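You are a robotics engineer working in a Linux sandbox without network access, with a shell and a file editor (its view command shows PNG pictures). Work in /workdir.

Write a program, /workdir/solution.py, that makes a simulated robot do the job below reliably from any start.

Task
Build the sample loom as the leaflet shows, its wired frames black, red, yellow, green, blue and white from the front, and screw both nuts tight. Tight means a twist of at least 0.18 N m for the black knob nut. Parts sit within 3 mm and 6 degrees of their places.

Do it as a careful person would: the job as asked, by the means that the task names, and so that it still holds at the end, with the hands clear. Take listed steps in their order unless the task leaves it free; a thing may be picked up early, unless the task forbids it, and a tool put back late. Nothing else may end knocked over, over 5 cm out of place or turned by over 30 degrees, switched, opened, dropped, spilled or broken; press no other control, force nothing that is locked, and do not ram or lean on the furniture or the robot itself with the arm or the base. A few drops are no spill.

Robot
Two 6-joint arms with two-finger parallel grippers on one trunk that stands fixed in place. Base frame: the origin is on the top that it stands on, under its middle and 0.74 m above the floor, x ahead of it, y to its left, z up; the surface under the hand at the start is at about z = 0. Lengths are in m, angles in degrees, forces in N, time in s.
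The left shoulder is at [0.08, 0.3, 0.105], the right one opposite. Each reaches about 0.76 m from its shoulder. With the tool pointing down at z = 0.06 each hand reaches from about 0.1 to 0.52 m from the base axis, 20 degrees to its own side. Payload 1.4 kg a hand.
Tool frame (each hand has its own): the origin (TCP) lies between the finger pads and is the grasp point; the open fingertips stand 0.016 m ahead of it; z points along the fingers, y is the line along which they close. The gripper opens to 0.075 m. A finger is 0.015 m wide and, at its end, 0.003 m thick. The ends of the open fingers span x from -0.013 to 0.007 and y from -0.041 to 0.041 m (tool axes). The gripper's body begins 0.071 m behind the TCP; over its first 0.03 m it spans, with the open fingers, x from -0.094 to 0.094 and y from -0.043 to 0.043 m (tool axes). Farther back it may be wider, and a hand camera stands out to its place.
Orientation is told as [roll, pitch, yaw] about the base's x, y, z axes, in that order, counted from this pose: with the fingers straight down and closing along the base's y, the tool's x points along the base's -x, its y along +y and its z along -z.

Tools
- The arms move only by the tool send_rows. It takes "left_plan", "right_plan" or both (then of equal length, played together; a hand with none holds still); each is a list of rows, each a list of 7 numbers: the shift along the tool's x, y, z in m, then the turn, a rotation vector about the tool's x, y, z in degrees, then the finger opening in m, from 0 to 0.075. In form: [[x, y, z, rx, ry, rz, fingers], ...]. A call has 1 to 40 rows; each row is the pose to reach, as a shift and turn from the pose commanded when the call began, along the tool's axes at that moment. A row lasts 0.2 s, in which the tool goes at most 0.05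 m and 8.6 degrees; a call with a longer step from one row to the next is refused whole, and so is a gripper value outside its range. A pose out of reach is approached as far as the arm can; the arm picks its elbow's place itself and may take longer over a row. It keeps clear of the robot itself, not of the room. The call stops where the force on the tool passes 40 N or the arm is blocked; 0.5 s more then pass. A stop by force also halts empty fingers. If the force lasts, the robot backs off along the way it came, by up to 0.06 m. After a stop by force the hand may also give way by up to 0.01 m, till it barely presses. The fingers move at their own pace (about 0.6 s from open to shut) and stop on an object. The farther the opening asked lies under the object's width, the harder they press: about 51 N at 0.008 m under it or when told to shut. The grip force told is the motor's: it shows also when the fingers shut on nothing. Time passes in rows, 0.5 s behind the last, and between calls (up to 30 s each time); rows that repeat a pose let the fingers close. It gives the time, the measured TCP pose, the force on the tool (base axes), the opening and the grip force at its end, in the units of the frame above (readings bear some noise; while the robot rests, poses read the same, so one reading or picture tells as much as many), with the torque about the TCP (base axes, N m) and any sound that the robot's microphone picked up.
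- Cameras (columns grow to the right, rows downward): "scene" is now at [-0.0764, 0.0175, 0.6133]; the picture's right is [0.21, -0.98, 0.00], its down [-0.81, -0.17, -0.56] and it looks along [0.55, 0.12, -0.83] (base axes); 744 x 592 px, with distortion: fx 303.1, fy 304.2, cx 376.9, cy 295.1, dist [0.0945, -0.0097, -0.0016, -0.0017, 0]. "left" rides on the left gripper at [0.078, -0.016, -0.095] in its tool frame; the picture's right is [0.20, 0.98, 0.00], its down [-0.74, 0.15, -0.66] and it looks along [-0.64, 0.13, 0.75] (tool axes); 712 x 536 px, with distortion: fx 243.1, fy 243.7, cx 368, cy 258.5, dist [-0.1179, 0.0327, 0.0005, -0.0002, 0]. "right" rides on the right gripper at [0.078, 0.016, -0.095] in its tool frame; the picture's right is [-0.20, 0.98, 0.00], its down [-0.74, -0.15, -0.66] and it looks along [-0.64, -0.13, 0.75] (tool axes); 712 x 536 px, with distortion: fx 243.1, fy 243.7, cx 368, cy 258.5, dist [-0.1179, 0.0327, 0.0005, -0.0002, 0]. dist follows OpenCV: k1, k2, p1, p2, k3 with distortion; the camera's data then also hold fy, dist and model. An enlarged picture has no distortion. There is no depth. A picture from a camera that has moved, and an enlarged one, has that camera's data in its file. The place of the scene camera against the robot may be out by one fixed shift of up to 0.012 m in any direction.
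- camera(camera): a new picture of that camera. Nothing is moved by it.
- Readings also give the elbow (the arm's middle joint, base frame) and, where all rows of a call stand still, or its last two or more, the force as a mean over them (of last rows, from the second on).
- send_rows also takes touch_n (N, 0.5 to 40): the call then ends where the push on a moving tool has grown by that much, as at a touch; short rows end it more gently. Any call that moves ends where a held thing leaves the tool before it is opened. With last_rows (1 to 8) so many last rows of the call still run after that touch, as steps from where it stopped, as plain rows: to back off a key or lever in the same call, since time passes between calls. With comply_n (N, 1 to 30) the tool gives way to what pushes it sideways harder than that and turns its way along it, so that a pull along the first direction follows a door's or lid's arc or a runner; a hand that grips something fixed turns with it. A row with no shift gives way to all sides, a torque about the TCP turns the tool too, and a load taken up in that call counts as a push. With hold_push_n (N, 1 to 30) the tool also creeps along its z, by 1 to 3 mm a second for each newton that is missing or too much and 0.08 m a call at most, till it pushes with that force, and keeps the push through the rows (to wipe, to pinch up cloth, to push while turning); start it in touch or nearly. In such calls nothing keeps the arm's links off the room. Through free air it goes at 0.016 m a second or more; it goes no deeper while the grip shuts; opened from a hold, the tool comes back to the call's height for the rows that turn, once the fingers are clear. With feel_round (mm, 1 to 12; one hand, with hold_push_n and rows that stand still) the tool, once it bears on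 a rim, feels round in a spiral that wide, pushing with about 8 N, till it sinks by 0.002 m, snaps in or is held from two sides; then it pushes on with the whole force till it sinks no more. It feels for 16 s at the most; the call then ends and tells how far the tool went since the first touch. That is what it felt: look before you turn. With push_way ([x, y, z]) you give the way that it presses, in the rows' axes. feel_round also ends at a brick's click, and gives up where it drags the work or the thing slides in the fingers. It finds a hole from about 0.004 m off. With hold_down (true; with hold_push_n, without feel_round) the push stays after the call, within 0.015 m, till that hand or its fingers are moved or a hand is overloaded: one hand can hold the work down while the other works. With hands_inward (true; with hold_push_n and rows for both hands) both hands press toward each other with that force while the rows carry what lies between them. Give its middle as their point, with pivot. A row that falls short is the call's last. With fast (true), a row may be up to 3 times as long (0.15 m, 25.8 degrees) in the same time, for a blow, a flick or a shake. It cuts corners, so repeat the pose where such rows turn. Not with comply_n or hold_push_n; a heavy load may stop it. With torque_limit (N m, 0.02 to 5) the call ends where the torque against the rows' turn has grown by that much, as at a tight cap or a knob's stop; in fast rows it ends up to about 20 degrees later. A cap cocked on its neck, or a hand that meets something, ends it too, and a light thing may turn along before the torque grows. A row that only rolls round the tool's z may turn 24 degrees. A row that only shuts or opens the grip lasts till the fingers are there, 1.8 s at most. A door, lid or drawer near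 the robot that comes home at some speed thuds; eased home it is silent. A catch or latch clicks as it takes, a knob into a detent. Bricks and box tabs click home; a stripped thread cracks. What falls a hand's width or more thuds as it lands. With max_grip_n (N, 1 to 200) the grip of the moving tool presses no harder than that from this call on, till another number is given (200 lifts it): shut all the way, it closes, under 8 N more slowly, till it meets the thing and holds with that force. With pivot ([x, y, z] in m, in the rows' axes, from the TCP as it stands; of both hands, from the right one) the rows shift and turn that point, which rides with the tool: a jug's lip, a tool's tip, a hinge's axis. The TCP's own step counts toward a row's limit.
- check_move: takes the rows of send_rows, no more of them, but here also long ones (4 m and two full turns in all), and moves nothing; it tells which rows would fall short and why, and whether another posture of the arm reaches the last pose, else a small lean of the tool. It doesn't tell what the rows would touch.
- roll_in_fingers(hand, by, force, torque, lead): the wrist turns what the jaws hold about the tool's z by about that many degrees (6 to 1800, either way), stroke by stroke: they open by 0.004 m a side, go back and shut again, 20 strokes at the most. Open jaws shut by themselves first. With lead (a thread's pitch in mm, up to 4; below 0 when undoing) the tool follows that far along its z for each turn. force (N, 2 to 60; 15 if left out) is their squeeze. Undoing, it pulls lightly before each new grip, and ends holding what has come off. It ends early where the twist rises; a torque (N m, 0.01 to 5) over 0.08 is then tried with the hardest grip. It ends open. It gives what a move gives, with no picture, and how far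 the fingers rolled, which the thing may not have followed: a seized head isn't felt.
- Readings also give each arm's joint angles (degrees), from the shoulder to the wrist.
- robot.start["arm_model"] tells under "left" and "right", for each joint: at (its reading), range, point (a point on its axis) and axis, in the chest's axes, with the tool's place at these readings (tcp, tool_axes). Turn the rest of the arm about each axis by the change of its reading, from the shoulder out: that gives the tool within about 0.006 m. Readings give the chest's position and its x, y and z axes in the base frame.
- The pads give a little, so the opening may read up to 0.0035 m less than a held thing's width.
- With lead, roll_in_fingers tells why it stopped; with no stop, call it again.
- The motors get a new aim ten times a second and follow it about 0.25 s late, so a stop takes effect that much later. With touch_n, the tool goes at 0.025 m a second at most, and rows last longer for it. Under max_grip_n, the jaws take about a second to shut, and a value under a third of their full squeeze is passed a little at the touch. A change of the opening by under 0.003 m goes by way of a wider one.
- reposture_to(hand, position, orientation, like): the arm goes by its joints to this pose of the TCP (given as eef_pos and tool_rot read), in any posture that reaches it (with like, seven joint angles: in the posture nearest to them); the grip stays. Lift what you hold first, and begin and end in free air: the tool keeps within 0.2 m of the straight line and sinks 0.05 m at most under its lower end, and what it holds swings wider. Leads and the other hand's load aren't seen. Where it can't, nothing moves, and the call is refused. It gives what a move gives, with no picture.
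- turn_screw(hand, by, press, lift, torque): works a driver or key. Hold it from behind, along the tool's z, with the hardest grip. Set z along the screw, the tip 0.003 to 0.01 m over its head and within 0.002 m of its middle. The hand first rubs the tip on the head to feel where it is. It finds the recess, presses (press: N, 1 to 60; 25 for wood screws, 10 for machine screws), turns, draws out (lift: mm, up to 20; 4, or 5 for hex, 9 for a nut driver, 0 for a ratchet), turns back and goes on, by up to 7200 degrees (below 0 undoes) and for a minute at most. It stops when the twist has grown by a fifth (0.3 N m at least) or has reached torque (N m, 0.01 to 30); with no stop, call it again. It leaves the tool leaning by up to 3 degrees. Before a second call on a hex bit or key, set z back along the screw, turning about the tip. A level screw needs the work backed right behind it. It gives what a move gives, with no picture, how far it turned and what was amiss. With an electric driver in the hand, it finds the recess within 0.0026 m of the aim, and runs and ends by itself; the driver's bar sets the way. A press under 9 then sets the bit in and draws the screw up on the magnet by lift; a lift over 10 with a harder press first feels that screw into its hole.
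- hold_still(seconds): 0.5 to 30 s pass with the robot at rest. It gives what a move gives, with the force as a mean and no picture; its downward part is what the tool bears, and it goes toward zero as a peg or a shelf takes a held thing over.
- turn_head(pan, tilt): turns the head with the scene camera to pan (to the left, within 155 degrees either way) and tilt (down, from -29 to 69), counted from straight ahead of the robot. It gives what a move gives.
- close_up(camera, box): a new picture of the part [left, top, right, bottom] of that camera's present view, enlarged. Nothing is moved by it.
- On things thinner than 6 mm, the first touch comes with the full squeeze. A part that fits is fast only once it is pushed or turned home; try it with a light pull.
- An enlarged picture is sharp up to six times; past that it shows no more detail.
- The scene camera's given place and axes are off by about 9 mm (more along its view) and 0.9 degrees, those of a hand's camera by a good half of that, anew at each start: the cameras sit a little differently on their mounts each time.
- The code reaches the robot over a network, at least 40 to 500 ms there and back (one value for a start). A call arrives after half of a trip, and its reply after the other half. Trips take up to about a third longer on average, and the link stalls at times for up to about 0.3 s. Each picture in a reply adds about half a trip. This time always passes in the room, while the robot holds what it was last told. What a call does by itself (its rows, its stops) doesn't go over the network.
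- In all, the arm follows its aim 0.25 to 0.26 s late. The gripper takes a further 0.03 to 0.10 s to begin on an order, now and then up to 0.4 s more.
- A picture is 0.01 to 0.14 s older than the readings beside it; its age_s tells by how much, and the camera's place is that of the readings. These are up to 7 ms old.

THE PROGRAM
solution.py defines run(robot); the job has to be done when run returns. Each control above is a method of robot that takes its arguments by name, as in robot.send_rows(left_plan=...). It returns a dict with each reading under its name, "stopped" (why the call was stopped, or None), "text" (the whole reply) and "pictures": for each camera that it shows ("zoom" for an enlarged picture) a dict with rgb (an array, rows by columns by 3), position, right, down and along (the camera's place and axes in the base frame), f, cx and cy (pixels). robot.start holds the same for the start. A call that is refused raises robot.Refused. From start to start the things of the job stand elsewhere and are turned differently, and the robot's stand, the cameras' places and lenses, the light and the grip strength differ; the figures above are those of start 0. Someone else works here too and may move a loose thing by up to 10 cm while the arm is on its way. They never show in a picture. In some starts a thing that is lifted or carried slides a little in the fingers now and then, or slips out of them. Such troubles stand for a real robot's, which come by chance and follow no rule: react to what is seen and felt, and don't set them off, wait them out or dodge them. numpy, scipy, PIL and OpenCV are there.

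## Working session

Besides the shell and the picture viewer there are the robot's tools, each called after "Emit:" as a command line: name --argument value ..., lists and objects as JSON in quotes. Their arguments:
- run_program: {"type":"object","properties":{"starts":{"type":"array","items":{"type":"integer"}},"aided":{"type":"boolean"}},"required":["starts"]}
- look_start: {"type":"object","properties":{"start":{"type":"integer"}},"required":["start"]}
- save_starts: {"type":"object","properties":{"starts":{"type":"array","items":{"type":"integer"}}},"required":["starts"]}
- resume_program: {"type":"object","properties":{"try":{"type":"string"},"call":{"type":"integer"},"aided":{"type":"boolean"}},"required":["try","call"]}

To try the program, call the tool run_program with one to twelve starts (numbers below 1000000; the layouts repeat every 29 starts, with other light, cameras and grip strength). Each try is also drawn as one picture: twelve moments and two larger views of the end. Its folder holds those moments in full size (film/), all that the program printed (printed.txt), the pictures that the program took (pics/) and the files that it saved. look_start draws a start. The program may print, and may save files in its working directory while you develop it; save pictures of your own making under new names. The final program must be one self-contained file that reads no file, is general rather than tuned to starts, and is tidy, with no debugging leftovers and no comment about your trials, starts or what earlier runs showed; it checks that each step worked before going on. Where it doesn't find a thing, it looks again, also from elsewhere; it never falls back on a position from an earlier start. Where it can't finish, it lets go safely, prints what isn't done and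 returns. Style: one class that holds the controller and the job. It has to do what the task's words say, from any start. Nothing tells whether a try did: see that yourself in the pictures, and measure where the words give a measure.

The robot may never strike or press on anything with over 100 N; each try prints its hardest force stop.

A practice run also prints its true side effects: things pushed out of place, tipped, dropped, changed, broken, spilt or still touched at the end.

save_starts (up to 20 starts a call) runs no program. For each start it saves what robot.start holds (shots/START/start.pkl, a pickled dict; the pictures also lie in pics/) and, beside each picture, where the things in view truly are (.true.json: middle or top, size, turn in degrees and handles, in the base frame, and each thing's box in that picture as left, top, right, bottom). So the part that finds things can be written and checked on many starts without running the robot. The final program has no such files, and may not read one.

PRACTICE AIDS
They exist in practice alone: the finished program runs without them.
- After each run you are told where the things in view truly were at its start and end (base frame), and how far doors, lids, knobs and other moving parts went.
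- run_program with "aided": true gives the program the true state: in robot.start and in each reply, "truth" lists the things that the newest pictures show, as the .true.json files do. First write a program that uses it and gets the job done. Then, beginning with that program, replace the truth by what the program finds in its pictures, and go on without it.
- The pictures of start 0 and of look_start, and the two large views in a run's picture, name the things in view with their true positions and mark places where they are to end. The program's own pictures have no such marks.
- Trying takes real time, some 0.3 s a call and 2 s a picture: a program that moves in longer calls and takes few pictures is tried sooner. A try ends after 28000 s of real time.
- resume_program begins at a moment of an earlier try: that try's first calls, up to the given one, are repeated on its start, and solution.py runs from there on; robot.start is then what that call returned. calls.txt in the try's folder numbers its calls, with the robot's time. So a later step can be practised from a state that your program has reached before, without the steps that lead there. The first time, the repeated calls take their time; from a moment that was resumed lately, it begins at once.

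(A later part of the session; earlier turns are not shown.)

View /workdir/runs/033_start209/film.png

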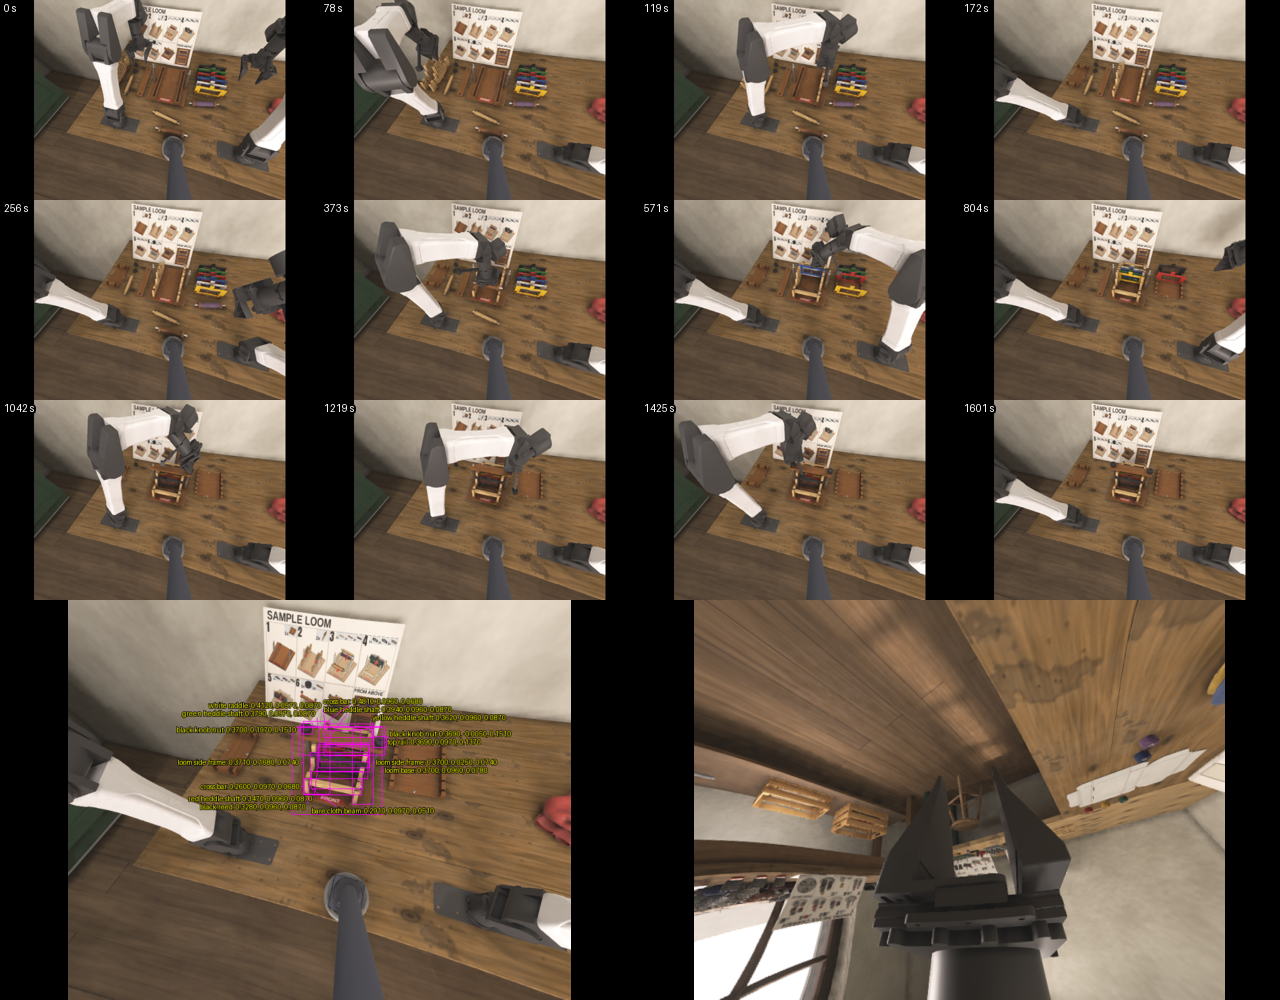

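```bash
cd /workdir; sed -n 420,960p solution.py
```

```text
def draw_full_rack():
    solids = draw_rack()
    for x in RACK_SLOTS:
        solids += [box((x - 3, x + 3), y, z, 'any', 0.6) for y, z in (
            (54, (6, 16)), (54, (58, 68)), (11, (68, 88)), ((-81, -54), (6, 68)), ((54, 81), (6, 68)))]
    return solids


def draw_stand():
    return [box(89.5, 44, (0, 6), 'cherry', 0.8)] + [
        box((s * 70, s * 89.5), y, (6, 26), 'cherry', 0.8) for y in ((-44, -33), (-19, 19), (33, 44)) for s in BOTH]


def make_kind(solids, hull, rest=0.0):
    """A shape with the boxes that enclose it and the height of its origin when it rests on the table."""
    shape = make_shape(solids)
    ends = np.array([[(-e, e) if np.isscalar(e) else sorted(e) for e in extents] for extents in hull]) * MM
    shape.middles, shape.halves, shape.rest = ends.mean(2), np.diff(ends)[..., 0] / 2, rest * MM
    grids = [np.array(list(itertools.product(*[np.linspace(a, b, int((b - a) / 0.012) + 2) for a, b in extents])))
             for extents in ends]
    shape.balls = np.pad(np.vstack(grids), ((0, 0), (0, 1)))
    return shape


def make_parts():
    base_hull = [(137, 115, (0, 16))]
    for s in BOTH:
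        base_hull += [(133, (s * 56, s * 86), (16, 26)), (8.5, (s * 92.5, s * 109.5), (16, 131)),
                      (4, (s * 97, s * 105), (131, 155))]
    side_hull = [(124, 6, (0, 52)), (56, 6, (52, 82)), (38.7, 6, (82, 115))]
    side_hull += [((s * 85, s * 124), 6, (52, 64)) for s in BOTH]
    frame_hull = [(3, 81, (0, 62)), (3, 11, (62, 82))] + [(5, (s * 54, s * 64), (0, 62)) for s in BOTH]
    beam_ends = [(17, (s * 54, s * 62.3), 16) for s in BOTH] + [(5, 83, 5)]
    return {'base': make_kind(draw_base(), base_hull),
            'side': make_kind(draw_side(), side_hull, 3),
            'bar': make_kind(draw_bar(), [(8, 64, 8), (4, 81, 4)], 8),
            'cloth': make_kind(draw_beam('cherry', 11.3), [(11, 54, 11)] + beam_ends, 16),
            'warp': make_kind(draw_beam('purple', 14), [(14, 54, 14)] + beam_ends, 16),
            'rail': make_kind(draw_rail(), [(20, 115, 6)], 6),
            'nut': make_kind(draw_nut(), [(14, 7, 8), (7, 14, 8), (11, 11, 8)], 8),
            **{colour: make_kind(draw_frame(colour), frame_hull) for colour in FRAMES}}


def make_furniture():
    rack_hull = [(104, 79, (0, 6))] + [(104, (s * 67, s * 79), (6, 26)) for s in BOTH]
    stand_hull = [(90, 44, (0, 6))] + [((s * 70, s * 90), 44, (6, 26)) for s in BOTH]
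    sheet = prism([(0, 3), (1, 3), (149.5, 260), (148.5, 260)], 'y', -210, 210, 'paper')
    return {'rack': make_kind(draw_rack(), rack_hull),
            'full rack': make_kind(draw_full_rack(), [(104, 81, (0, 68))]),
            'stand': make_kind(draw_stand(), stand_hull),
            'leaflet': make_kind([sheet], [((x, 150), 212, (0, (x + 15) * 1.75)) for x in range(0, 150, 15)])}


def make_robot_shapes():
    pole = loft(*[np.insert(polygon((x, 0), 22, 8), 2, z, axis=1) * MM for x, z in ((0, 10), (-100, 450))], 'finger')
    mast_hull = [(48, 48, (0, 12)), (34, 34, (12, 70)), ((-70, 16), 28, (70, 200)), ((-140, -12), 28, (200, 600))]
    foot = [box(36, 100, (0, 8), 'finger'), cylinder((0, 0), 38, 'z', 8, 140, 'finger')]
    limb = [cylinder((0, 0), 38, 'z', -30, 215, 'paper', sides=8), box(50, 58, (215, 335), 'finger')]
    palm = [box((-94, 15), 50, (-101, -66), 'finger'), cylinder((-44, 0), 34, 'z', -260, -101, 'finger')]
    return {'mast': make_kind([cylinder((0, 0), 52, 'z', 0, 10, 'finger'), pole], mast_hull),
            'foot': make_kind(foot, [(38, 100, (0, 10)), (48, 48, (10, 160))]),
            'limb': make_kind(limb, [(42, 42, (-30, 215)), (55, 60, (215, 335))]),
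            'palm': make_kind(palm, [((-94, 100), 55, (-260, 16))]),
            **{(hand, side): make_shape(draw_finger(side, side == SIDE[hand])) for hand in SIDE for side in BOTH}}


def make_kit():
    return {**make_parts(), **make_furniture(), **make_robot_shapes()}


def finger_section(z, wide):
    """A finger's far edge, near edge and thickness at a level of the tool's z; one of each pair is the wider."""
    far = np.interp(-z, (-16, -2.5, 100), (-3.9, -16.5, -89.3) if wide else (-3.9, -15.2, -70.5))
    return far, 6.1 + (0.08 if wide else 0.11) * (16 - z), np.interp(-z, (-16, 14.4, 46, 59), (3.4, 6.5, 16.1, 19.8))


def draw_finger(side, wide):
    rings = []
    for z in FINGER_LEVELS:
        far, near, thick = finger_section(z, wide)
        rings.append(np.array([(far, 0, z), (near, 0, z), (near, side * thick, z), (far, side * thick, z)]) * MM)
    return [loft(a, b, 'finger', 0.3) for a, b in zip(rings, rings[1:])]


def hand_balls(mount, opening):
    """Balls (centre, radius) that fill the fingers, and others that fill the gripper's body and its camera."""
    half, fingers = opening / MM / 2, []
    for z in (14.5, 9, 3, -5, -14, -24, -35, -47, -58):
        far, near, thick = finger_section(z, True)
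        for x in np.linspace(far + thick / 4, near - thick / 4, int((near - far) / (thick + 2)) + 2):
            fingers += [(x, s * (half + thick / 2), z, thick / 2) for s in BOTH]
    breadth = max(43, half + 20) - 11
    housing = [(x, y, -78, 12) for x in np.linspace(-83, 2, 7) for y in np.linspace(-breadth, breadth, 6)]
    housing += [(x, s * (half + 15), -63, 8) for x in np.linspace(-83, 6, 9) for s in BOTH]
    housing += [(-44, 0, -112, 42), (-44, 0, -145, 38), (-44, 0, -180, 48), (-85, 0, -105, 20)]
    camera = mount[:3, 3] / MM - 12 * mount[:3, 2]
    housing += [(*camera, 20)] + [(*place, 9) for place in np.linspace(camera, (-15, 0, -135), 7)]
    return np.array(fingers) * MM, np.array(housing) * MM


def carry_balls(T, balls):
    return np.c_[carry(T, balls[:, :3]), balls[:, 3]]


def clearance(tools, balls, obstacles, table=True):
    """The least gap between the balls, carried by each tool pose, and the obstacles (shape, pose)."""
    points, radii = carry(tools, balls[:, :3]).astype('f4'), balls[:, 3].astype('f4')
    least = (points[..., 2] - radii).min(-1) if table else np.full(len(tools), 1.0, 'f4')
    low, high = points.min(1) - 0.06, points.max(1) + 0.06
    for shape, T in obstacles:
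        middles, extents = carry(T, shape.middles), shape.halves @ np.abs(T[:3, :3].T)
        near = ((low[:, None] < middles + extents) & (high[:, None] > middles - extents)).all(-1)
        which = np.flatnonzero(near.any(1))
        if not len(which):
            continue
        local = T[:3, :3].T.astype('f4') @ np.swapaxes(points[which] - T[:3, 3].astype('f4'), 1, 2)
        for middle, half in zip(shape.middles[near.any(0)].astype('f4'), shape.halves[near.any(0)].astype('f4')):
            beyond = np.abs(local - middle[:, None]) - half[:, None]
            distance = np.sqrt((np.maximum(beyond, 0) ** 2).sum(1)) + np.minimum(beyond.max(1), 0)
            least[which] = np.minimum(least[which], (distance - radii).min(1))
    return least

# ---------------------------------------------------------------- fitting shapes to pictures

LUMA = np.array([0.3, 0.5, 0.2], 'f4')
LOG_COLOURS = np.log(np.array(list(COLOURS.values())) + 15.0)
REACH = 7
FEWEST_EDGES = 8


def make_body(name, T, shape=None, parent=None):
    """Something with a pose on its parent. Its slots and lever tie that pose to the shared covariance."""
    return SimpleNamespace(name=name, T=T, shape=shape, parent=parent, slots=np.zeros(0, int), lever=np.eye(6))


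def place_of(body):
    return body.T if body.parent is None else place_of(body.parent) @ body.T


def placed(bodies):
    return [(body.shape, place_of(body)) for body in bodies]


def lineage(body):
    return [] if body is None else [body] + lineage(body.parent)


def among(body, bodies):
    return any(body is other for other in bodies)


def camera_pose(picture):
    axes = Rotation.from_matrix(np.c_[picture['right'], picture['down'], picture['along']])
    return pose(picture['position'], axes.as_matrix())


def make_shot(picture, camera):
    return SimpleNamespace(
        image=picture['rgb'].astype('f4'), camera=camera, blurred={},
        focal=np.array([picture['f'], picture.get('fy', picture['f'])]),
        centre=np.array([picture['cx'], picture['cy']]), dist=picture.get('dist', np.zeros(5)),
        size=np.array(picture['rgb'].shape[1::-1]))


def pixels(shot, points, camera=None):
    """Where points of the base frame lie in a picture; those out of view lie far outside it."""
    camera = place_of(shot.camera) if camera is None else camera
    local = (points - camera[:3, 3]) @ camera[:3, :3]
    flat = local[..., :2] / np.maximum(local[..., 2:], 1e-3)
    flat *= np.minimum(1, 2.4 / np.maximum(np.linalg.norm(flat, axis=-1, keepdims=True), 1e-9))
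    x, y = flat[..., 0], flat[..., 1]
    k1, k2, p1, p2, k3 = shot.dist
    r = x * x + y * y
    grow = 1 + r * (k1 + r * (k2 + r * k3))
    bent = np.stack([x * grow + 2 * p1 * x * y + p2 * (r + 2 * x * x),
                     y * grow + p1 * (r + 2 * y * y) + 2 * p2 * x * y], -1)
    return bent * shot.focal + shot.centre


def in_picture(shot, spots, border=4):
    return ((spots > border) & (spots < shot.size - 1 - border)).all(-1)


def colours_at(shot, spots, blur):
    if blur not in shot.blurred:
        shot.blurred[blur] = cv2.GaussianBlur(shot.image, (0, 0), blur)
    grid = spots.reshape(len(spots), -1, 2).astype('f4')
    found = cv2.remap(shot.blurred[blur], grid, None, cv2.INTER_LINEAR, borderMode=cv2.BORDER_REPLICATE)
    return found.reshape(spots.shape[:-1] + (3,))


def contour(edges, T, eye):
    """The edge samples as they show from a point: places, outward ways, directions, and which face it."""
    eye = (eye - T[:3, 3]) @ T[:3, :3]
    sight = edges.points - eye
    sight -= edges.along * (sight * edges.along).sum(1, keepdims=True)
    across = unit(np.cross(edges.along, sight))
    front1, front2 = (edges.n1 * sight).sum(1) < 0, (edges.n2 * sight).sum(1) < 0
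    out = unit(edges.n1 + edges.n2)
    rim = front1 != front2
    out[rim] = (across * np.sign((across * out).sum(1, keepdims=True)))[rim]
    curved = edges.kind == ROUND
    sine = np.minimum(edges.radius / np.maximum(np.linalg.norm(sight, axis=1), 1e-6), 0.9)[:, None]
    out[curved] = (across * np.sqrt(1 - sine ** 2) - unit(sight) * sine)[curved]
    fronting = curved | np.where(edges.kind == CONCAVE, front1 & front2, front1 | front2)
    return carry(T, edges.points + out * edges.radius[:, None]), out @ T[:3, :3].T, edges.along @ T[:3, :3].T, fronting


def visible_edges(shot, targets, scenery, scale, most=600):
    """Sample points on the targets' edges that the camera sees, with the change of colour to expect."""
    eye = place_of(shot.camera)[:3, 3]
    rows = []
    for index, body in enumerate(targets):
        edges = body.shape.edges
        points, out, along, fronting = contour(edges, place_of(body), eye)
        spots = pixels(shot, points)
        stretch = np.linalg.norm(pixels(shot, points + along * edges.length[:, None]) - spots, axis=1)
        stretch *= fronting & in_picture(shot, spots)
        run = np.cumsum(stretch)
        keep = np.flatnonzero(np.diff(run // max(2 + 1.5 * scale, run[-1] / (2 * most)), prepend=0) > 0)
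        rows.append((points[keep], out[keep], along[keep], np.full(len(keep), index), keep,
                     edges.number[keep] + 1000 * index, edges.kind[keep], edges.slack[keep]))
    points, out, along, owner, sample, edge, kind, slack = [np.concatenate(column) for column in zip(*rows)]
    bodies = placed(scenery)
    sight = points + out * (slack[:, None] + 0.2 * MM) - eye
    length = np.linalg.norm(sight, axis=1)
    seen = cast(eye, unit(sight), bodies)[0] > length - 0.3 * MM
    points, along, owner, sample, edge, kind, slack, length = [
        a[seen] for a in (points, along, owner, sample, edge, kind, slack, length)]
    spots = pixels(shot, points)
    across = unit(np.cross(along, points - eye))
    normal = unit(pixels(shot, points + along * 1e-5) - spots)[:, ::-1] * [1, -1]
    zoom = ((pixels(shot, points + across * 1e-5) - spots) * normal).sum(1) / 1e-5
    step = across * (np.sign(zoom) * np.maximum(1.2 * scale / (np.abs(zoom) + 1), slack))[:, None]
    (far1, stuff1, face1, _), (far2, stuff2, face2, _) = [
        cast(eye, unit(points + sign * step - eye), bodies) for sign in (1, -1)]
    change = LOG_COLOURS[stuff1] - LOG_COLOURS[stuff2]
    brighter = change @ LUMA
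    tint = change - change.mean(1, keepdims=True)
    tint = 2.0 * unit(tint) * np.minimum(1, np.linalg.norm(tint, axis=1, keepdims=True) / 0.2)
    lean = np.clip(brighter / 0.9 + 0.45 * (face1[:, 2] - face2[:, 2]), -1, 1)
    distinct = (stuff1 != stuff2) | ((face1 * face2).sum(1) < 0.9) | (np.abs(far1 - far2) > 6 * MM)
    keep = distinct & (np.minimum(far1, far2) > length - 0.012 - 8 * np.linalg.norm(step, axis=1))
    crowd = np.bincount(edge[keep], minlength=edge.max(initial=0) + 1)[edge]
    weight = np.where(kind == CONCAVE, 0.5, 1.0) / np.sqrt(1 + crowd / 8)
    weight /= np.maximum(1, cKDTree(spots[keep]).query_ball_point(spots, 7 * scale, return_length=True) / 4.7)
    local = np.zeros_like(points)
    for index, body in enumerate(targets):
        local[owner == index] = carry(inverse(place_of(body)), points[owner == index])
    return SimpleNamespace(
        local=local[keep], owner=owner[keep], sample=sample[keep], normal=normal[keep], weight=weight[keep],
        zoom=np.abs(zoom[keep]), unsigned=(1 / (1 + np.abs(lean)))[keep].astype('f4'),
        signed=(tint + (lean / (1 + np.abs(lean)))[:, None] * LUMA)[keep].astype('f4'))


def edge_motion(shot, marks, targets, free):
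    """The samples' pixels, and how these move with the whitened steps of the free bodies."""
    points = np.zeros_like(marks.local)
    for index, body in enumerate(targets):
        points[marks.owner == index] = carry(place_of(body), marks.local[marks.owner == index])
    spots = pixels(shot, points)
    slope = np.stack([pixels(shot, points + way * 1e-6) - spots for way in np.eye(3)], -1) / 1e-6
    motion = 0
    for body, root in free:
        T = place_of(body)
        sign = np.array([among(body, lineage(target)) for target in targets], float)[marks.owner]
        sign -= among(body, lineage(shot.camera))
        shift = slope @ T[:3, :3] * sign[:, None, None]
        motion = motion + np.concatenate([shift, np.cross(carry(inverse(T), points)[:, None], shift)], -1) @ root
    return spots, motion


def edge_response(change, marks, rows=slice(None)):
    """How well relative changes of colour (sample, place, colour) agree with the edge expected."""
    return np.abs(change @ LUMA) * marks.unsigned[rows, None] + np.einsum('npc,nc->np', change, marks.signed[rows])


def saturate(response):
    response = np.maximum(response, 0) ** 2
    return response / (response + 0.12 ** 2)


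def edge_candidates(shot, marks, spots, scale):
    """The best few edges across each sample: their offsets in pixels and their strengths."""
    steps = np.arange(-REACH - 2, REACH + 3) * scale
    tangent = marks.normal[:, ::-1] * [1, -1]
    grid = (spots[:, None, None] + steps[:, None, None] * marks.normal[:, None, None]
            + np.array([-1.5, 0, 1.5])[:, None] * scale * tangent[:, None, None])
    profile = colours_at(shot, grid, 0.6 * scale).mean(2)
    level = profile.mean(1, keepdims=True) + 15
    response = edge_response((profile[:, 2:] - profile[:, :-2]) / level, marks) * 1.5
    before, here, after = response[:, :-2], response[:, 1:-1], response[:, 2:]
    strength = saturate(here) * ((here > before) & (here >= after))
    offset = steps[2:-2] + scale * 0.5 * (after - before) / np.maximum(2 * here - before - after, 1e-6)
    best = np.argsort(-strength, axis=1)[:, :3]
    return np.take_along_axis(offset, best, 1), np.take_along_axis(strength, best, 1)


def fit(shot, targets, scenery, cov, rng, beam=6):
    """Finds the poses of the uncertain bodies and the camera that lay the targets' edges on the picture's.

    Nothing is changed. The result tells the share of the outline that found an edge, and the step and
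    new covariance of the shared estimate; it is None if too little is in view.
    """
    chains = [b for body in targets + [shot.camera] for b in lineage(body)]
    bodies = list({id(b): b for b in chains if len(b.slots)}.values())
    shared = np.hstack([cov[:, b.slots] @ b.lever.T for b in bodies])
    values, vectors = np.linalg.eigh(np.vstack([b.lever @ shared[b.slots] for b in bodies]))
    vectors, deviations = vectors[:, values > 1e-11], np.sqrt(values[values > 1e-11])
    free = list(zip(bodies, np.split(vectors * deviations, len(bodies))))
    before = [body.T for body in bodies]

    def move(state):
        for (body, root), T in zip(free, before):
            body.T = T @ nudge(root @ state)

    def outline(state, scale):
        move(state)
        return visible_edges(shot, targets, scenery, scale)

    def settle(state, marks, scale, widths):
        move(state)
        spots, motion = edge_motion(shot, marks, targets, free)
        found, strength = edge_candidates(shot, marks, spots, scale)
        slope, blur = np.einsum('na,nak->nk', marks.normal, motion), np.hypot(0.8 * scale, 0.15 * MM * marks.zoom)
        step = np.zeros(len(state))
        for width in widths:
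            near = strength * np.exp(-0.5 * ((found - (slope @ step)[:, None]) / (width * blur[:, None])) ** 2)
            share = near / (near.sum(1, keepdims=True) + 0.25) * (marks.weight / blur ** 2 / width)[:, None]
            normal = np.eye(len(state)) + slope.T @ (slope * share.sum(1)[:, None])
            step = np.linalg.solve(normal, slope.T @ (share * found).sum(1) - state)
        state = state + step
        support = marks.weight @ near.max(1) / (marks.weight.sum() + 3)
        return SimpleNamespace(state=state, support=support, score=support - 0.002 * (state @ state), normal=normal)

    def search():
        rest = np.zeros(len(deviations))
        marks = outline(rest, 1)
        if len(marks.owner) < FEWEST_EDGES:
            return None
        doubt = np.sqrt(np.median((edge_motion(shot, marks, targets, free)[1] ** 2).sum((1, 2))))
        ladder = 2 ** np.arange(int(np.clip(np.log2(doubt / 4), 0, 2)), -1, -1)
        coarse = outline(rest, ladder[0]) if ladder[0] > 1 else marks
        coarse = coarse if len(coarse.owner) >= FEWEST_EDGES else marks
        guesses = [rest] + likely_states(shot, coarse, *edge_motion(shot, coarse, targets, free), ladder[0],
                                         int(np.clip(12 * doubt ** 2, 300, 12000)), beam if doubt > 2.5 else 1, rng)
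        for scale in ladder:
            fits = []
            for state in guesses:
                own = outline(state, scale) if len(ladder) > 1 else marks
                if len(own.owner) >= FEWEST_EDGES:
                    first = settle(state, own, scale, np.geomspace(3, 1.3, 8))
                    fits.append(settle(first.state, own, scale, np.geomspace(1.8, 1, 8)))
            fits.sort(key=lambda f: -f.score)
            guesses = [f.state for f in fits[:max(2, len(fits) // 2)]]
        marks = outline(guesses[0], 1) if guesses else None
        if marks is None or len(marks.owner) < FEWEST_EDGES:
            return None
        result = settle(guesses[0], marks, 1, np.geomspace(1.5, 1, 10))
        gain = shared @ vectors / deviations
        result.step, result.count = gain @ result.state, len(marks.owner)
        result.cov = cov - gain @ (np.eye(len(rest)) - np.linalg.inv(result.normal)) @ gain.T
        return result

    outcome = search()
    move(np.zeros(len(deviations)))
    return outcome


def likely_states(shot, marks, spots, motion, scale, trials, wanted, rng):
    """Tries random steps of the bodies and returns the best few that differ from each other."""
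    states = rng.standard_normal((trials, motion.shape[-1])) * rng.uniform(0.3, 1.3, (trials, 1))
    rows = np.unique(np.linspace(0, len(spots) - 1, 200).astype(int))
    moved = (spots[rows, :, None] + motion[rows] @ states.T).transpose(0, 2, 1).astype('f4')
    one, other = [colours_at(shot, moved + sign * 1.5 * scale * marks.normal[rows, None].astype('f4'), 0.8 * scale)
                  for sign in BOTH]
    found = saturate(0.6 * edge_response((one - other) / ((one + other) / 2 + 15), marks, rows))
    scores = marks.weight[rows] @ found / marks.weight[rows].sum() - 0.002 * (states ** 2).sum(1)
    shifts, best = moved[::10].transpose(1, 0, 2) / scale, []
    for _ in range(wanted):
        best.append(scores.argmax())
        scores[np.linalg.norm(shifts - shifts[best[-1]], axis=2).mean(1) < 2.5] = -9
    return list(states[best])


# ---------------------------------------------------------------- searching a picture

def projection(shot):
    """The matrix that takes points of the base frame into an undistorted picture."""
    return np.vstack([np.c_[np.diag(shot.focal), shot.centre], [0, 0, 1]]) @ inverse(place_of(shot.camera))[:3]


def overhead(shot, scenery, points, pitch):
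    """The picture as if the camera looked straight down, and a mask of where it shows none of the scenery."""
    eye = place_of(shot.camera)[:3, 3]
    flat = (points - eye)[:, :2] * [1, -1] * eye[2] / np.maximum(eye[2] - points[:, 2:], 0.4 * eye[2]) / pitch
    view = SimpleNamespace(camera=make_body('overhead', pose(eye, rot('x', 180))), blurred={}, dist=np.zeros(5),
                           focal=np.full(2, eye[2] / pitch), centre=8 - flat.min(0),
                           size=np.ptp(flat, axis=0).astype(int) + 16)
    warp = projection(shot)[:, :3] @ np.linalg.inv(projection(view)[:, :3])
    blur = max(0.5, 0.4 * shot.focal[0] * pitch / np.linalg.norm(points.mean(0) - eye))
    view.image = cv2.warpPerspective(cv2.GaussianBlur(shot.image, (0, 0), blur), warp, tuple(view.size),
                                     flags=cv2.INTER_LINEAR | cv2.WARP_INVERSE_MAP, borderMode=cv2.BORDER_REPLICATE)
    grid = np.stack(np.meshgrid(*[(np.arange(size // 4) + 0.5) * size / (size // 4) for size in view.size]), -1)
    rays = unit(np.c_[(grid.reshape(-1, 2) - view.centre) / view.focal * [1, -1], -np.ones(grid.size // 2)])
    clear = (cast(eye, rays, placed(scenery))[3] < 0) & in_picture(shot, pixels(shot, eye + rays))
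    return view, cv2.resize(clear.reshape(grid.shape[:2]).astype('f4'), tuple(view.size))


def spot(shot, shape, rests, scenery, centre, half, step=0.004):
    """Lays a shape's outline on an undistorted picture, in each way of resting, at each place of a grid.

    Returns the best poses round the centre with their scores, the best first.
    """
    reach = carry(np.array(rests), shape.corners).reshape(-1, 3)
    reach = np.array([reach.min(0), reach.max(0)]) + np.outer((-1, 1), [*half, 0])
    view, mask = overhead(shot, scenery, centre + np.array(list(itertools.product(*reach.T))), 0.45 * step)
    levels = np.log(cv2.GaussianBlur(view.image, (0, 0), 0.6) + 15)
    slopes = [cv2.Sobel(levels, -1, *way, scale=0.3) for way in ((1, 0), (0, 1))]
    project, ways, answers = projection(view), {}, {}

    def answer(way, unsigned, *signed):
        if way not in ways:
            cos, sin = np.cos(way * np.pi / 8), np.sin(way * np.pi / 8)
            ways[way] = (cv2.addWeighted(slopes[0], cos, slopes[1], sin, 0),
                         np.abs(cv2.addWeighted(slopes[0], -sin, slopes[1], cos, 0) @ LUMA))
        across, askew = ways[way]
        response = np.abs(across @ LUMA) * (unsigned / 4) + across @ (np.array(signed, 'f4') / 4) - askew
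        return (cv2.dilate(saturate(response), np.ones((3, 3))) - 0.15) * mask

    size = tuple((2 * np.asarray(half) / step + 1).astype(int))
    corner = np.array([-half[0], -half[1], 0])
    best, which = np.zeros(size[::-1], 'f4'), np.zeros(size[::-1], int)
    for index, rest in enumerate(rests):
        body = make_body('sought', pose(centre) @ rest, shape)
        marks = visible_edges(view, [body], [body], 0.7, 60)
        if len(marks.owner) < FEWEST_EDGES:
            continue
        rows = np.searchsorted(np.cumsum(marks.weight), (np.arange(48) + 0.5) / 48 * marks.weight.sum())
        bearings = np.arctan2(marks.normal[:, 1], marks.normal[:, 0])
        keys = np.c_[bearings * 8 / np.pi, 4 * marks.unsigned, 4 * marks.signed]
        total = np.zeros_like(best)
        for key, point in zip(map(tuple, np.round(keys[rows]).tolist()), carry(body.T, marks.local[rows]) + corner):
            if key not in answers:
                answers[key] = answer(*key)
            grid = np.c_[project[:, :2] * step, project @ np.r_[point, 1]]
            total += cv2.warpPerspective(answers[key], grid, size, flags=cv2.INTER_NEAREST | cv2.WARP_INVERSE_MAP)
        which[total > best], best = index, np.maximum(best, total)
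    rows, columns = np.nonzero((best == cv2.dilate(best, np.ones((7, 7)))) & (best > 4))
    found = [(best[r, c] / 48, pose(centre + corner + [c * step, r * step, 0]) @ rests[which[r, c]])
             for r, c in zip(rows, columns)]
    return sorted(found, key=lambda entry: -entry[0])[:40]


def colour_misfit(shot, body, scenery, rng):
    """How far a thing's hue, taken against the table's, is from its drawing's."""
    eye, T = place_of(shot.camera)[:3, 3], place_of(body)
    near = rng.uniform(body.shape.low, body.shape.high, (300, 3))
    points = carry(T, np.vstack([near, near + rng.normal(0, 0.05, near.shape)]))
    points = points[in_picture(shot, pixels(shot, points))]
    _, material, _, met = cast(eye, unit(points - eye), placed([body] + scenery))
    if min((met == 0).sum(), (met < 0).sum()) < 10:
        return 0.0
    excess = np.log(colours_at(shot, pixels(shot, points), 0.8) + 15) - LOG_COLOURS[material]
    return np.std(np.median(excess[met == 0], axis=0) - np.median(excess[met < 0], axis=0))


def top_colour(shot, T):
    """The colour, as logarithms, along the top bar of a wired frame."""
    points = np.array([(0, y, z) for y, z in ((-45, 62), (-30, 62), (30, 62), (45, 62), (-5, 82), (5, 82))]) * MM
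    return np.log(np.median(colours_at(shot, pixels(shot, carry(T, points)), 0.8), axis=0) + 15)


def name_colours(colours):
    """The frames' names for six colours, whatever the light's own colour."""
    expected = LOG_COLOURS[[MATERIALS.index(name) for name in FRAMES]]
    misfit = ((colours - colours.mean(0))[:, None] - (expected - expected.mean(0))) @ (np.eye(3) - 0.2)
    return [FRAMES[index] for index in linear_sum_assignment((misfit ** 2).sum(-1))[1]]


# ---------------------------------------------------------------- searching for a part that may lie any way

WOODEN = ('side', 'cloth', 'bar', 'rail')
NEARBY = np.array([0.15, 0.15])
VOXEL, BLOCK = 0.004, (111, 111, 55)


def material_misfit(image, colour):
    """How unlike each pixel is to a material of that colour, in light or in shade."""
    shade = np.log((image @ LUMA + 2) / (colour @ LUMA + 2))
    tint = np.log((image + 15) / (np.minimum(np.exp(shade)[..., None] * colour, 255) + 15))
    return np.log1p(tint.var(-1) / 0.025 ** 2 + (shade / np.where(shade > 0, 0.35, 0.7)) ** 2)


def likeness(shot, shape):
    """Two half-size pictures: how much better a part's colour explains a pixel than the scenery, and the distance."""
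    camera, size = place_of(shot.camera), shot.size // 2
    image = cv2.resize(cv2.GaussianBlur(shot.image, (0, 0), 0.8), tuple(size), interpolation=cv2.INTER_AREA)
    grid = np.stack(np.meshgrid(*[2 * np.arange(n) + 0.5 for n in size]), -1).reshape(-1, 2)
    rays = unit(np.c_[(grid - shot.centre) / shot.focal, np.ones(len(grid))]) @ camera[:3, :3].T
    distance, material, normal, _ = cast(camera[:3, 3], rays, placed(shot.scenery))
    ends = camera[:2, 3] + rays[:, :2] * distance[:, None]
    material[((ends < shot.table[0]) | (ends > shot.table[1])).any(1)] = MATERIALS.index('paper')
    material, colours = material.reshape(size[::-1]), np.array(list(COLOURS.values()), 'f4')
    known = ~np.isin(material, [MATERIALS.index(name) for name in ('paper', 'finger')])
    lit = (image + 1) / (0.65 + 0.35 * normal[:, 2].clip(0).reshape(*known.shape, 1))
    if known.sum() > 500:
        colours *= np.median((lit / colours[material])[known], axis=0)
    usual = np.minimum(material_misfit(image, colours[MATERIALS.index('table')]) + 1, 4)
    for index in np.unique(material):
        mask = (material == index).astype('u1')
        inside = lit[cv2.erode(mask, np.ones((3, 3))) > 0]
        if len(inside) > 300 and material_misfit(np.median(inside, axis=0), colours[index]) < 2.3:
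            colours[index] = np.median(inside, axis=0)
        near = cv2.dilate(mask, np.ones((5, 5)))
        usual = np.where(near, np.minimum(usual, material_misfit(image, colours[index])), usual)
    better = np.clip(usual - material_misfit(image, colours[shape.materials[0]]), -1.5, np.where(known, 2, 0.5))
    return better.astype('f4'), distance.reshape(known.shape).astype('f4')


def evidence(shots, shape, points):
    """How much the pictures speak for a part's filling each point of a plane or block; hidden points say nothing."""
    total, views = 0.0, 0.0
    for shot in shots:
        spots = pixels(shot, points).reshape(len(points), -1, 2).astype('f4') / 2 - 0.25
        better, distance = [cv2.remap(picture, spots, None, cv2.INTER_LINEAR, borderValue=0).reshape(points.shape[:-1])
                            for picture in likeness(shot, shape)]
        shown = np.linalg.norm(points - place_of(shot.camera)[:3, 3], axis=-1) < distance + VOXEL
        total, views = total + better * shown, views + shown
    return total / (views + 1.5)


def evidence_block(shots, shape, low, fixtures):
    """The evidence for a part in a block of cells; it cannot be in other things, in the table or beyond the block."""
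    grid = low + np.moveaxis(np.indices(BLOCK), 0, -1) * VOXEL
    block = evidence(shots, shape, grid)
    block[[0, -1]] = block[:, [0, -1]] = block[..., -1] = -0.3
    block[(grid[..., 2] < 0) | (depth_inside(grid, fixtures) > 1.5 * MM)] = -1
    return block
```

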